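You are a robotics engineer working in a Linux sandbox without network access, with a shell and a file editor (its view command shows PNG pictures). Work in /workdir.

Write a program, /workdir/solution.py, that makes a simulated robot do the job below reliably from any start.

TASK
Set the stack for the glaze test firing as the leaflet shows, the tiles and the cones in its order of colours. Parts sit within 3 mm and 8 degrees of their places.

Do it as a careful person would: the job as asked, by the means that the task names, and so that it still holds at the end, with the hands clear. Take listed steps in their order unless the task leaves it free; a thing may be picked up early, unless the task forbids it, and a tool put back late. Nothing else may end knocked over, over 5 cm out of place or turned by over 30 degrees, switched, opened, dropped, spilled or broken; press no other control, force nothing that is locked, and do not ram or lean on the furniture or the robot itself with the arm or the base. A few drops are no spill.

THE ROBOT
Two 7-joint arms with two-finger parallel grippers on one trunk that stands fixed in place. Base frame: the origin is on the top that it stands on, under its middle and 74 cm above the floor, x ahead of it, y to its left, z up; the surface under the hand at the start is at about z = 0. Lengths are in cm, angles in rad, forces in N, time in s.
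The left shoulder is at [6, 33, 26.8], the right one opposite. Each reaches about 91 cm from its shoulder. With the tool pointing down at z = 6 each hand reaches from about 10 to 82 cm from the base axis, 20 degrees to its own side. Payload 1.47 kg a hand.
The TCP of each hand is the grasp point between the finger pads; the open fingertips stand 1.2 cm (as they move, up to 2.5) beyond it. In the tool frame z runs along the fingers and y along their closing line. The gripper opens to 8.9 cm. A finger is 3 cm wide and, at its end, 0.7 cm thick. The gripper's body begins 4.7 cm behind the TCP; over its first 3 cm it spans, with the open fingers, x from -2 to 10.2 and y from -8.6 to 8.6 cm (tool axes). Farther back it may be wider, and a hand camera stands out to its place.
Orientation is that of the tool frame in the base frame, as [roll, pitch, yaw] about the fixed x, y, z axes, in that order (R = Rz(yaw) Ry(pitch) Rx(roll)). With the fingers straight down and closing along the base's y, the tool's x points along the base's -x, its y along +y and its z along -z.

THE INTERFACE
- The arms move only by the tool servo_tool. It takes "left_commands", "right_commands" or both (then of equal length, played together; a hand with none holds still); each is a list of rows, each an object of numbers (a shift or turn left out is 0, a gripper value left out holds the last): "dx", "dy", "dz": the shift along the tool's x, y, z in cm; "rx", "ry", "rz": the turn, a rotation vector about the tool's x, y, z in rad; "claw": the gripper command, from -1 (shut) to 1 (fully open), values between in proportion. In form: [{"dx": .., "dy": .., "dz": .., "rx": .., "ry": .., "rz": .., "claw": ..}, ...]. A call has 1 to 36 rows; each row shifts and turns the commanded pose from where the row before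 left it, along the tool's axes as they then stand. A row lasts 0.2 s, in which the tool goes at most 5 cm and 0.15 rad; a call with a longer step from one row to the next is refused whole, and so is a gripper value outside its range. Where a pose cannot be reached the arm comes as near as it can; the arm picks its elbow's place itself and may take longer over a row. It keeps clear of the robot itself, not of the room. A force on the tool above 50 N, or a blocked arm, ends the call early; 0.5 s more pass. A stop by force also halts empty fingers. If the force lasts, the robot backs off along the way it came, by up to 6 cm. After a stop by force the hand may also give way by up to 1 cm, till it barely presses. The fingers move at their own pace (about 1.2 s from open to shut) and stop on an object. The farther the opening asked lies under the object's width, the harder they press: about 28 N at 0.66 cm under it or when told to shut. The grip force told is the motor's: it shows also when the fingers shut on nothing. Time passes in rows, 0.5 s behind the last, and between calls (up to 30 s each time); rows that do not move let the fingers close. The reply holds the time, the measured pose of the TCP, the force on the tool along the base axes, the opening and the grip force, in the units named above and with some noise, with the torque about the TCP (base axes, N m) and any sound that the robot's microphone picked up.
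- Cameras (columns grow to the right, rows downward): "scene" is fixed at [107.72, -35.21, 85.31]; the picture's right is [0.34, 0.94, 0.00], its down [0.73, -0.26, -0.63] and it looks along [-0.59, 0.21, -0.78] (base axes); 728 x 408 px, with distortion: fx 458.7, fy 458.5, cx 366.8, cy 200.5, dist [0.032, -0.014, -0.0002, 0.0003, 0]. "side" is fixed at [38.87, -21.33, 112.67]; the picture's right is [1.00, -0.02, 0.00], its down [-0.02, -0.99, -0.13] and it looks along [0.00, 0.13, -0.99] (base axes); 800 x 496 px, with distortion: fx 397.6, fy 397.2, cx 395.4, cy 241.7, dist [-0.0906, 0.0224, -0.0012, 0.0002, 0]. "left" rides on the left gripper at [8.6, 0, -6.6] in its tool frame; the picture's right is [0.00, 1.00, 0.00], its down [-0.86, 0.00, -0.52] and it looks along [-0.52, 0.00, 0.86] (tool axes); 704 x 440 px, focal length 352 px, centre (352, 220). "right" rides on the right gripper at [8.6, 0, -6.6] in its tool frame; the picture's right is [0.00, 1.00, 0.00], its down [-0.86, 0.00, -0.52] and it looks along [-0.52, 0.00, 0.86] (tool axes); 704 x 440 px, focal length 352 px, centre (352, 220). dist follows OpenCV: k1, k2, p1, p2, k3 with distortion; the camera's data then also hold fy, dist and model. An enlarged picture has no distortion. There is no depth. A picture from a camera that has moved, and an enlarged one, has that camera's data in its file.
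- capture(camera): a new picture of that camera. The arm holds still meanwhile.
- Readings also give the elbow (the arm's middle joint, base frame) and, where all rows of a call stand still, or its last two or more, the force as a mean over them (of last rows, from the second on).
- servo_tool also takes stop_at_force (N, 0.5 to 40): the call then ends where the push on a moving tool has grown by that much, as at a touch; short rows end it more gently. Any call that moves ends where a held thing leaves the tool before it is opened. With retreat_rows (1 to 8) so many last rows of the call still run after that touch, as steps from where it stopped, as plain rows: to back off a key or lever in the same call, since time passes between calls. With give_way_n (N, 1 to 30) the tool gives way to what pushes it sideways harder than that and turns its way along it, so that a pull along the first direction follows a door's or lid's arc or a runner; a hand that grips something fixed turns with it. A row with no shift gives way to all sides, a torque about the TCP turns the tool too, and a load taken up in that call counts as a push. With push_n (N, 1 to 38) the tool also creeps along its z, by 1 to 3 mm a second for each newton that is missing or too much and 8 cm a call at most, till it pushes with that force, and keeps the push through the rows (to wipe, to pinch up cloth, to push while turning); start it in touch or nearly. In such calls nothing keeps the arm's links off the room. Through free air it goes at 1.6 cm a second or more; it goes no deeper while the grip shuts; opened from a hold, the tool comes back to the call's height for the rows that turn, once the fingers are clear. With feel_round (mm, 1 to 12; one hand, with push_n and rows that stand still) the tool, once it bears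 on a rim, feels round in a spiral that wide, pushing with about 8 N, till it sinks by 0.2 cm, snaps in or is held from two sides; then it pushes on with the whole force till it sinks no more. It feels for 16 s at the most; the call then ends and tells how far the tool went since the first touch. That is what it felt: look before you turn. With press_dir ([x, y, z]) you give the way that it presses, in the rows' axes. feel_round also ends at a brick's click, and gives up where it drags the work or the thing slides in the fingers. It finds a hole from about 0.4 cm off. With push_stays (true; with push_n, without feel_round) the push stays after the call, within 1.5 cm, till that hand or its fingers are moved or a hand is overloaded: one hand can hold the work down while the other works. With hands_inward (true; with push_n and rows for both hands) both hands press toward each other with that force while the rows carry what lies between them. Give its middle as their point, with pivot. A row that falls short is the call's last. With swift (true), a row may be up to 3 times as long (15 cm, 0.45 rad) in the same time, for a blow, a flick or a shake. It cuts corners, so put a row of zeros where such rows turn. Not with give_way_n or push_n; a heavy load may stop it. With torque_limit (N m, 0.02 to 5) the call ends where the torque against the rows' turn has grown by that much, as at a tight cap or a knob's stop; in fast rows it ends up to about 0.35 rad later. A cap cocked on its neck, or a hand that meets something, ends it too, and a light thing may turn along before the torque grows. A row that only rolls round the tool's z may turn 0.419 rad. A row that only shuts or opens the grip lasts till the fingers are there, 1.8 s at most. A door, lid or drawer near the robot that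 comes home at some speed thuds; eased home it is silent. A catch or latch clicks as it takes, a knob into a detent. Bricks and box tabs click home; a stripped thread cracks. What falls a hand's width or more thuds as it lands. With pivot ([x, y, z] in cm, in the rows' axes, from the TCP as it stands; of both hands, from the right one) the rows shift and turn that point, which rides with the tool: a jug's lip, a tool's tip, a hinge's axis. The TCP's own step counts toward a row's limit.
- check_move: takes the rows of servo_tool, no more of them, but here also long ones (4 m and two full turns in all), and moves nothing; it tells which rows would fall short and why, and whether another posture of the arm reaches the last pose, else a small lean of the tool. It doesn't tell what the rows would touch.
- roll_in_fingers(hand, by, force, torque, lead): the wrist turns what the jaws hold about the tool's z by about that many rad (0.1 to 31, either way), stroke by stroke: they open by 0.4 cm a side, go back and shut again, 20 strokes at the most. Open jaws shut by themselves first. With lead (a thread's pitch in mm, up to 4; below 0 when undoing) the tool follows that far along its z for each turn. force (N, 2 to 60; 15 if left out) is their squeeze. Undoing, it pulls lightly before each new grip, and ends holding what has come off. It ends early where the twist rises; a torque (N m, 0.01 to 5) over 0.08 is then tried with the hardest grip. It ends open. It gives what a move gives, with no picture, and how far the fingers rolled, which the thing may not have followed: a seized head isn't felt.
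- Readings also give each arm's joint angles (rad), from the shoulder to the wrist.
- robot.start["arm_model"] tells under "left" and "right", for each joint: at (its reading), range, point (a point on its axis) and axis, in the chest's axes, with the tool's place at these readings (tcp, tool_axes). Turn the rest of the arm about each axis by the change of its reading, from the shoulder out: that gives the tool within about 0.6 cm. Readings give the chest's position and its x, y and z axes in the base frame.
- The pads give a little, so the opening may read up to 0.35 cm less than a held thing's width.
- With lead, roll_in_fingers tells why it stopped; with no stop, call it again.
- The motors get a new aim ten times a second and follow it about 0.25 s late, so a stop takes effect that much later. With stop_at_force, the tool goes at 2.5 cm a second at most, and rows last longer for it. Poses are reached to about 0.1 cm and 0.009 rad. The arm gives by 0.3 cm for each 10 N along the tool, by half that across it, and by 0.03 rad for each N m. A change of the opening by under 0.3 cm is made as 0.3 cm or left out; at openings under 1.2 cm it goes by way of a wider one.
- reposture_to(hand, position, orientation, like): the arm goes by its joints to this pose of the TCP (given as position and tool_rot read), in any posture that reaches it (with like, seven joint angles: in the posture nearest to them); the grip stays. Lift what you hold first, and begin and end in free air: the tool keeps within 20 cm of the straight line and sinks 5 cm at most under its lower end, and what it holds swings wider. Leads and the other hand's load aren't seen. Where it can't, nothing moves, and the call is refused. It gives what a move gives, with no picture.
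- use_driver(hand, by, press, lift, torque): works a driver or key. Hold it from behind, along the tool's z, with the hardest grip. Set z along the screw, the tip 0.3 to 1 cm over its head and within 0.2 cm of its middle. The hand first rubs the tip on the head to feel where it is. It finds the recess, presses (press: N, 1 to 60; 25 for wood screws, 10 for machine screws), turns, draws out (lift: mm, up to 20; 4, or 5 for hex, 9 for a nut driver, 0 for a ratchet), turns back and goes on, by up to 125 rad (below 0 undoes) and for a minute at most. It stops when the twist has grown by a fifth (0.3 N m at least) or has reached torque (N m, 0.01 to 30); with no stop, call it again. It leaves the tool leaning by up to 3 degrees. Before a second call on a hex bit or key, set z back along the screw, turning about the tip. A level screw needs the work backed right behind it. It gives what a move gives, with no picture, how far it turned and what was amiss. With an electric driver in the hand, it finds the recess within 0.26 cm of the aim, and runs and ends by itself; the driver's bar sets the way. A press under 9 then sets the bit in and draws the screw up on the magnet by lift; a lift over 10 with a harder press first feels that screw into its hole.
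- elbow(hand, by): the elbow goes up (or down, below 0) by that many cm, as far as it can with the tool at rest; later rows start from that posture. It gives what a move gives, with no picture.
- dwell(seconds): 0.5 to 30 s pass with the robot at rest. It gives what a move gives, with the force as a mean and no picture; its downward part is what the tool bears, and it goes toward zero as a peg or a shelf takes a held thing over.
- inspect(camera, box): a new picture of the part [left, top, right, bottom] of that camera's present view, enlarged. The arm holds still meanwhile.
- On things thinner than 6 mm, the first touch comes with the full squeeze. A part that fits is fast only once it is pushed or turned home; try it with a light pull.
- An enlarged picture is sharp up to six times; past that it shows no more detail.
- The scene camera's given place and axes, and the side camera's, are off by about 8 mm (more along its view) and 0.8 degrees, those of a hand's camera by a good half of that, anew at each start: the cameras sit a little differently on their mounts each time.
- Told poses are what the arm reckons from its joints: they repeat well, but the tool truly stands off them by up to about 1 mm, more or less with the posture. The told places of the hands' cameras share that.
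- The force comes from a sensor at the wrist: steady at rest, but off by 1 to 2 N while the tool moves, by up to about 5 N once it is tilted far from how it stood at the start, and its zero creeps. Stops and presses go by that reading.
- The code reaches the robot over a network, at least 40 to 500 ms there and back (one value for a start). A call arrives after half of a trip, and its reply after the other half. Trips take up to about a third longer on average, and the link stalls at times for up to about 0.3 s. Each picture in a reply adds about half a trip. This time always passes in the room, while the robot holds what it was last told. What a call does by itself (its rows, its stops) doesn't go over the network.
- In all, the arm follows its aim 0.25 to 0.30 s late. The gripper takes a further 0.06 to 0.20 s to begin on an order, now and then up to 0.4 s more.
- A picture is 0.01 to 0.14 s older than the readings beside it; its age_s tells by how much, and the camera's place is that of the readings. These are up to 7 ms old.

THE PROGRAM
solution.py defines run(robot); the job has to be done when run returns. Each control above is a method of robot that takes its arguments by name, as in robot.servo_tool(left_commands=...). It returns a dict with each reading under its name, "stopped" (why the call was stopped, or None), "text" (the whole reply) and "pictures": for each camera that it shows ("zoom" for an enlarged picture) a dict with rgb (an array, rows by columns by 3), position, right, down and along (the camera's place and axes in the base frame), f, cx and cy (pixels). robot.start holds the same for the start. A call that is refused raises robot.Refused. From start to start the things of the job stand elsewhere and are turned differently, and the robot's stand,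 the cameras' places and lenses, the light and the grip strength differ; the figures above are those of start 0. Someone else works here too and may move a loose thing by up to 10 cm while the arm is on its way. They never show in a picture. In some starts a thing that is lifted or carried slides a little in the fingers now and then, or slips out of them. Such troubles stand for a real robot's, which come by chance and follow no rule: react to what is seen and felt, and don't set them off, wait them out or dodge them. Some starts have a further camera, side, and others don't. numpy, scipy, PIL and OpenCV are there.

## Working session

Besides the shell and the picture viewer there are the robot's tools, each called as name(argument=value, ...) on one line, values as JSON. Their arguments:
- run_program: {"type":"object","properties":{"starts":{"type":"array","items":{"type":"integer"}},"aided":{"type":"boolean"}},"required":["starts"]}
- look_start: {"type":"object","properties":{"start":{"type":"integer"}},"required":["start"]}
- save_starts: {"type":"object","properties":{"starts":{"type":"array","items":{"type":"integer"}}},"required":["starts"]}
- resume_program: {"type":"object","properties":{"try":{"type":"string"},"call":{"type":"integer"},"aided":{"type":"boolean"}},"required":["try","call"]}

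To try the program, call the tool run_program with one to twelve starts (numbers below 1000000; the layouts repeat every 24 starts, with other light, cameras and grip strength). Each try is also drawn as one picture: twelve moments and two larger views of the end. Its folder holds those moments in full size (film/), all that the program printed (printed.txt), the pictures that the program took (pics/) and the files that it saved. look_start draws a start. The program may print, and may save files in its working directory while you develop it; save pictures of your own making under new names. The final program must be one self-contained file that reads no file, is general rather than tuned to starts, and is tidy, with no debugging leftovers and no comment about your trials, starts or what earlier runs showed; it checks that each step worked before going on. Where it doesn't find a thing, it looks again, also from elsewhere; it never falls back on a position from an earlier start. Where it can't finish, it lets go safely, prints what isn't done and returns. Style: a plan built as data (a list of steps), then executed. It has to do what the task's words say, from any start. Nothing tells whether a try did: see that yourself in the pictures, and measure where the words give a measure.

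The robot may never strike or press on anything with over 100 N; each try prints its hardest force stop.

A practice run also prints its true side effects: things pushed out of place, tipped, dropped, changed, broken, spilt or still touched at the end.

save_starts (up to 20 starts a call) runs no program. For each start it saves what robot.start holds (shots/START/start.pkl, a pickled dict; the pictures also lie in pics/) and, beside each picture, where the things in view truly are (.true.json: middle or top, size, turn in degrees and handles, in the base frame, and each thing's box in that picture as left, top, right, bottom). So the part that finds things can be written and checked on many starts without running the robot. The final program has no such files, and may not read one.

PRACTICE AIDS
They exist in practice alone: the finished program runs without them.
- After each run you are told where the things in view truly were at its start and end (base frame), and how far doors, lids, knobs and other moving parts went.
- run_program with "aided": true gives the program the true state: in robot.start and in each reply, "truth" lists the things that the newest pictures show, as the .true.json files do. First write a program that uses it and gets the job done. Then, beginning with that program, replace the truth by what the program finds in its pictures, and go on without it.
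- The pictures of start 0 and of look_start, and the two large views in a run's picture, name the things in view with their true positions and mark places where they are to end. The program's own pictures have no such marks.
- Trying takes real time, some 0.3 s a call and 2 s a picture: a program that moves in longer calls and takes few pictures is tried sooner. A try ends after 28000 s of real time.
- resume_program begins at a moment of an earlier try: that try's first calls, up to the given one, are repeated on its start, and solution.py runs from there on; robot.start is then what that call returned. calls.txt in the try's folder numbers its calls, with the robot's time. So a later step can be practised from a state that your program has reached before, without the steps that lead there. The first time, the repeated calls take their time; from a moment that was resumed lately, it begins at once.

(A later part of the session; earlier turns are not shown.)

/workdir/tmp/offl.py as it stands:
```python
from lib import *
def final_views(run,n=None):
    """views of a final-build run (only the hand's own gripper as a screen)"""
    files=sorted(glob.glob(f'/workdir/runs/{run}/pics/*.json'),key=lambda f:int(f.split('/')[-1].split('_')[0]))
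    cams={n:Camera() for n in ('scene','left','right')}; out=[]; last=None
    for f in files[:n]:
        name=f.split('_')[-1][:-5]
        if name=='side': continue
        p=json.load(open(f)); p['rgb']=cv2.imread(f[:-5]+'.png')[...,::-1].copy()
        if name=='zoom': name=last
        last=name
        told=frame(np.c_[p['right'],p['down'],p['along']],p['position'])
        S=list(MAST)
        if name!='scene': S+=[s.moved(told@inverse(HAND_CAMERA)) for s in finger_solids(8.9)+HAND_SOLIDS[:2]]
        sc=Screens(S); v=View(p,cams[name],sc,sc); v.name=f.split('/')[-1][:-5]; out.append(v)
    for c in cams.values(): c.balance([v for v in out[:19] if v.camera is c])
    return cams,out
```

View /workdir/tmp/b.png

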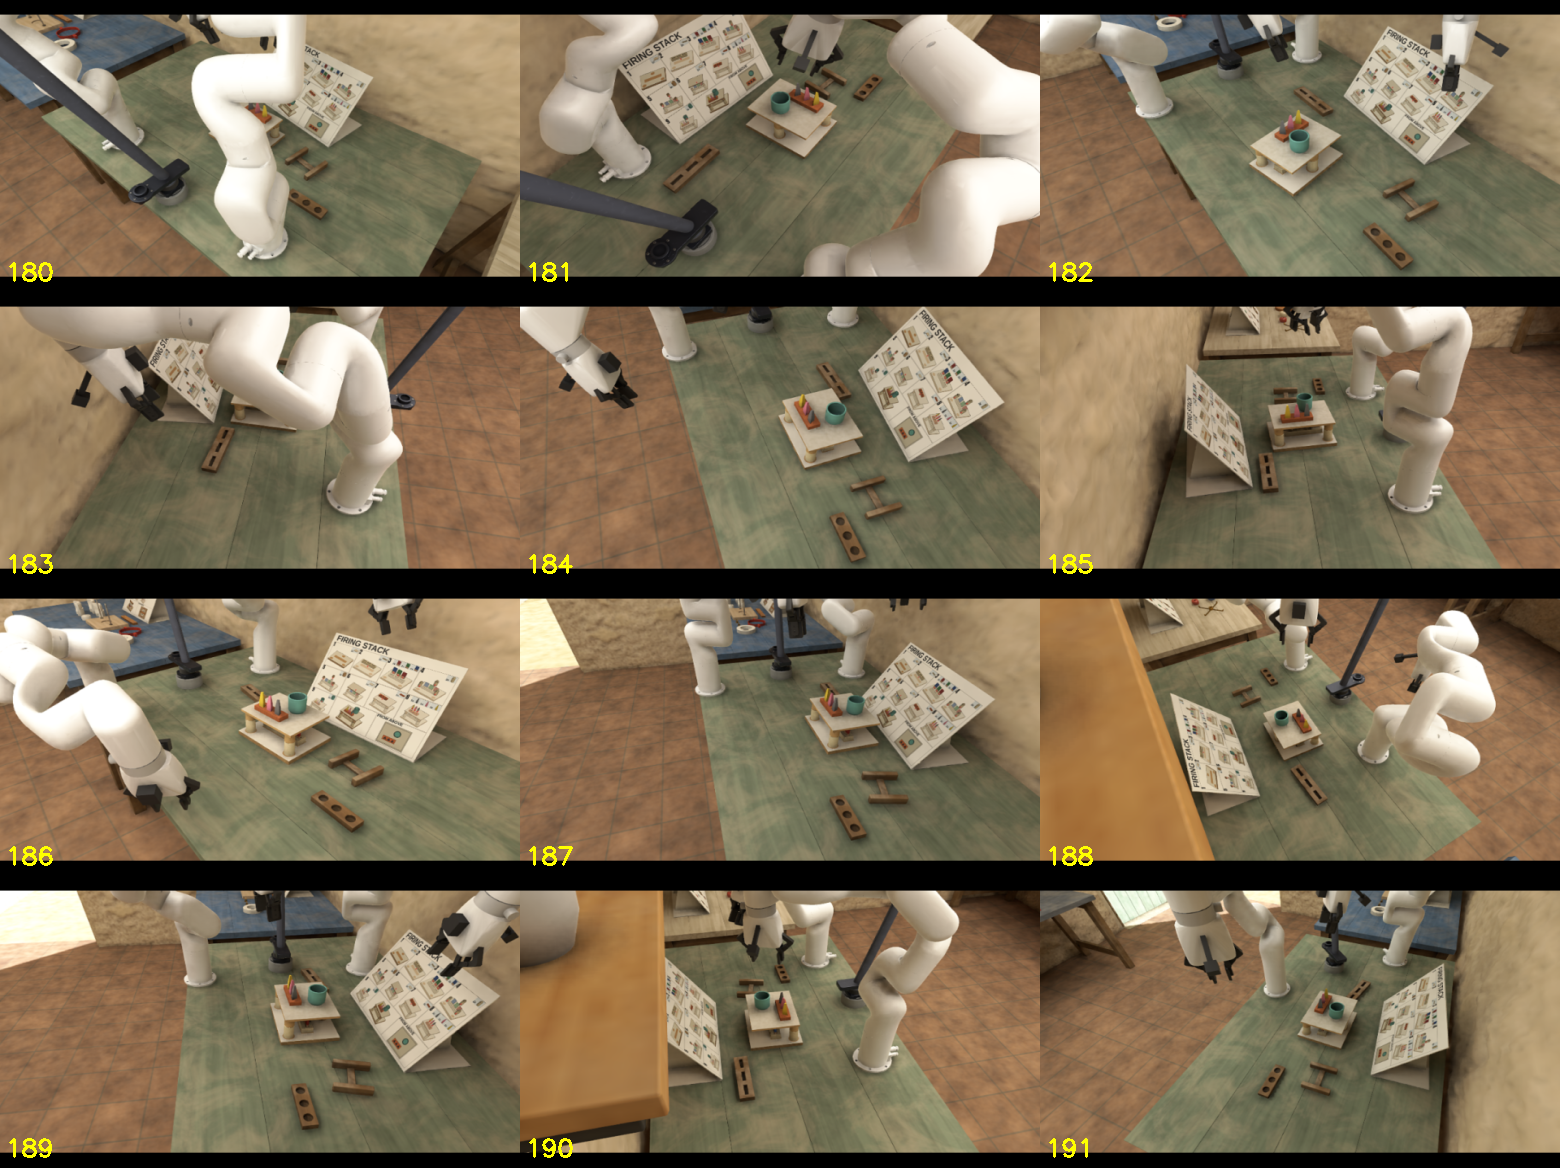

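```bash
cd /workdir && cmp solution.py tmp/final_v3.py && echo same && wc -l solution.py && cat tmp/end36.py && cat tmp/enderr.py && ls
```

```text
same
2768 solution.py
from enderr import *
report(180,(35.2,0,89),[(41.6,8.2),(29,.2),(41.3,-8.3)],[(41.3,-8.3),(41.6,8.2),(29,.2)],(35.5,-.1,89),[(35.4,-5,-91),(35.5,-.1,-91),(35.5,4.8,-91)],(35.1,.1,-91),(38.8,-2,90),[(38.8,-5.1,90),(38.9,-2,92),(39.3,1,-150)])
report(181,(45.9,3.8,90),[(52.3,-4.4),(39.6,3.9),(52,12.1)],[(39.6,3.9),(52,12.2),(52.3,-4.3)],(46.1,3.9,90),[(46.2,-1,90),(46.1,3.9,90),(46.1,8.9,90)],(45.9,3.8,90),(49.5,1.8,90),[(49.5,-1.4,90),(49.5,1.8,91),(50,5.2,-31)])
report(182,(57.7,-7.7,-77),[(63.7,-6.3),(49.9,-.9),(53.5,-17.1)],[(63.8,-6.3),(53.5,-17.1),(49.9,-.9)],(57.5,-7.8,-78),[(56.4,-3,-78),(57.5,-7.8,-78),(58.6,-12.6,-78)],(57.7,-7.7,-77),(53.8,-6.5,-78),[(52.7,-3.3,41),(53.8,-6.5,-77),(54.1,-9.9,162)])
report(183,(33.8,1.4,178),[(33.6,-4.7),(42.2,7.4),(25.7,7.9)],[(25.7,7.9),(42.3,7.4)],(33.8,1.7,-1),[(38.8,1.5,178),(33.8,1.7,178),(28.9,1.8,179)],(33.9,1.3,-2),(35.9,4.9,179),[(39.1,4.9,179),(35.7,5.3,59),(32.9,5.4,-61)],(31.7,-1.5))
report(184,(60.8,-.6,1),[(60.8,5.6),(52.6,-6.9),(69.2,-6.6)],[(60.8,5.6),(52.6,-6.9),(69.1,-6.7)],(60.8,-.8,1),[(55.8,-.8,1),(60.8,-.8,1),(65.7,-.7,1)],(60.9,-.7,1),(58.9,-4.3,2),[(55.7,-4.4,2),(58.6,-4.8,122),(61.9,-4.6,122)])
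report(185,(34.2,-3.4,-175),[(34.8,-9.6),(41.9,3.6),(25.3,1.9)],[(25.2,1.9),(34.9,-9.6),(42,3.5)],(34.2,-3.2,5),[(39,-2.7,-174),(34.1,-3.1,-175),(29.3,-3.7,-174)],(34.2,-3.3,6),(35.8,.4,-174),[(39.1,1.2,-54),(35.9,.5,-174),(32.5,.1,-174)])
report(186,(52.8,4.2,4),[(45.1,-2.6),(61.7,-1.3),(52.5,10.4)],[(61.7,-1.3),(52.5,10.4),(45.1,-2.6)],(52.9,4.1,4),[(48,3.7,4),(52.9,4.1,5),(57.7,4.4,4)],(52.8,4.2,5),(51.2,.5,4),[(48.2,-.2,-116),(51,0,125),(54.4,.7,5)])
report(187,(49.2,7.3,0),[(49.2,13.4),(57.6,1),(41,1.1)],[(41,1.1),(57.5,.9),(49.2,13.3)],(49.2,6.9,180),[(44.3,7,0),(49.2,7,0),(54.1,7,0)],(49.2,7.2,180),(47.1,3.6,0),[(44.2,3.3,-120),(47.4,3.2,-120),(50.1,3.3,120)])
report(188,(30.4,9,-92),[(24.6,17.7),(36.7,8.7)],[(36.7,8.7),(24.6,17.6)],(30.3,9.1,-92),[(30.5,13.9,-92),(30.3,9.1,-92),(30.1,4.1,-92)],(30.5,9,-93),(27,11.2,-93),[(26.8,14.2,147),(26.6,11.3,27),(26.4,7.7,146)],(33.5,6.9))
report(189,(40,.5,0),[(31.7,-5.8),(48.4,-5.8),(40.1,6.7)],[(40.1,6.7),(48.4,-5.7),(31.7,-5.7)],(40,.3,180),[(35.1,.3,0),(40.1,.3,0),(44.9,.3,0)],(40.1,.6,180),(38,-3,0),[(34.9,-3.1,0),(37.7,-3.5,120),(41.2,-3.1,0)])
report(190,(34.6,9.4,-93),[(40.9,9.1),(28.9,18.1),(28,1.6)],[(28.9,18.1),(40.9,9.2),(28,1.6)],(34.4,9.5,-93),[(34.8,14.3,-93),(34.5,9.5,-94),(34.1,4.6,-94)],(34.7,9.3,-93),(31.3,11.5,-93),[(31.4,14.7,-93),(30.9,11.4,147),(30.7,8.5,27)])
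report(191,(37.2,-21,-46),[(41.8,-16.7),(38.7,-31.3),(27.1,-19.4)],[(41.8,-16.7),(27.1,-19.4),(38.8,-31.3)],(37.2,-21.2,-45),[(33.8,-17.7,-45),(37.1,-21.2,135),(40.6,-24.7,-45)],(37.4,-20.9,-46),(33.4,-22.1,-45),[(31,-19.8,-45),(33.2,-22.6,-165),(35.2,-24.5,75)])
import numpy as np
def R(d): a=np.radians(d); return np.array([[np.cos(a),-np.sin(a)],[np.sin(a),np.cos(a)]])
def wrap(a,p): return (a+p/2)%p-p/2
def report(s,B,props,exts,setter,tiles,top,plq,cones,cup=None):
    loc=lambda p:R(-B[2])@(np.array(p[:2])-B[:2]); e={}; t={}
    D=np.array([(0,6.2),(-8.3,-6.2),(8.3,-6.2)])
    e['props']=max(np.linalg.norm(D-loc(p),axis=1).min() for p in props); e['exts']=max(np.linalg.norm(D-loc(p),axis=1).min() for p in exts)
    e['setter']=np.linalg.norm(loc(setter)-(0,-.2)); e['tiles']=max(np.linalg.norm(loc(p)-(x,-.2)) for p,x in zip(tiles,(-4.9,0,4.9)))
    e['top']=np.linalg.norm(loc(top)); e['plaque']=np.linalg.norm(loc(plq)-(-2,-3.6))
    e['cones']=max(np.linalg.norm(loc(p)-R(p[2]-B[2])@(0,.26)-(-2+x,-3.87)) for p,x in zip(cones,(-3.2,0,3.2)))
    if cup: e['cup']=np.linalg.norm(loc(cup)-(2,3))
    turn=max([abs(wrap(p[2]-B[2],180)) for p in (setter,*tiles,top)]+[abs(wrap(plq[2]-B[2],360))]+[abs(wrap(p[2]-B[2],120)) for p in cones])
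    print(s,' '.join(f'{k} {v:.2f}' for k,v in e.items()),'| worst %.2f turn %d'%(max(e.values()),turn))
build.py
dev.py
pics
runs
shots
solution.py
src
start0
tmp
```

```bash
cd /workdir; cat tmp/endm.py
```

```text
"""end state of a final-build run, measured from its last pictures: python endm.py RUN..."""
from offl import *
import builtins
def endm(run,last=4,show=False):
    s=int(run.split('start')[1]); cams,vs=final_views(run)
    b=layout(s%24); shelf=b.of_kind(BOTTOM_SHELF)[0]
    sv=[v for v in vs[:19] if v.camera is not cams['scene'] and v.rgb.shape[1]==704 and v.focal[0]<500]
    sv=[v for v in sv if length(v.eye[:3,3]-shelf.middle)>20][:17]
    fr={shelf:on_table(shelf,3,.3),**loose_mounts(sv)}
    fit([shelf],sv,b.things,fr,(3,2,1.2,.8,.5)); fr.update({v:freedom(ARM_SPREAD) for v in sv}); sh=fit([shelf],sv,b.things,fr,(.4,.3,.15,.15))[shelf]
    done=[]
    for k,goal in plan(b):
        th=[t for t in b.of_kind(k) if t not in done][0];done.append(th); th.pose=goal
    rel=[inverse(shelf.pose)@t.pose for t in done]
    calls=[l.split()[-1] for l in open(f'/workdir/runs/{run}/calls.txt') if l[0].isdigit()]
    caps=[i for i,c in enumerate(calls) if c in('capture','inspect')]; hv=[v for v in vs if not v.name.startswith('000')]
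    look=[v for i,v in zip(caps,hv) if calls[i-1]=='reposture_to' and calls[i+1:i+2]!=['servo_tool'] or calls[i-1]=='reposture_to' and length(v.eye[:3,3]-done[10].middle)>24]
    views=look[-last:]; print([v.name for v in views],'then',len(hv)-1-hv.index(views[-1])); up=[shelf]+done[10:]
    fr={v:freedom(ARM_SPREAD) for v in views}; fr.update({t:on_table(t,.3,.05) for t in up})
    sup=fit(up,views,b.things,fr,(.6,.4,.3,.15,.15))
    out=[]
    for t,r in list(zip(done,rel))[10:]:
        d=inverse(shelf.pose)@t.pose; out.append(f"{t.kind.name[:4]} ({d[0,3]-r[0,3]:+.2f},{d[1,3]-r[1,3]:+.2f}) {length((d-r)[:2,3]):.2f} {np.degrees(wrap(yaw_of(d)-yaw_of(r),2*np.pi/max(t.kind.turns,1)))*bool(t.kind.turns):+.1f}d s{sup[t].share:.2f}")
    print(run,f'cal{sh.share:.2f} bs{sup[shelf].share:.2f}/{sup[shelf].count}',' | '.join(out),flush=True)
    if show:
        ims=[draw(v,up,1) for v in views]; cv2.imwrite('a.png',np.vstack([np.hstack(ims[i:i+2]) for i in (0,2)]))
if __name__=='__main__':
    for pre in sys.argv[1:]:
        for r in sorted(glob.glob(f'/workdir/runs/{pre}*')): endm(r.split('/')[-1],show=len(sys.argv)==2)
```

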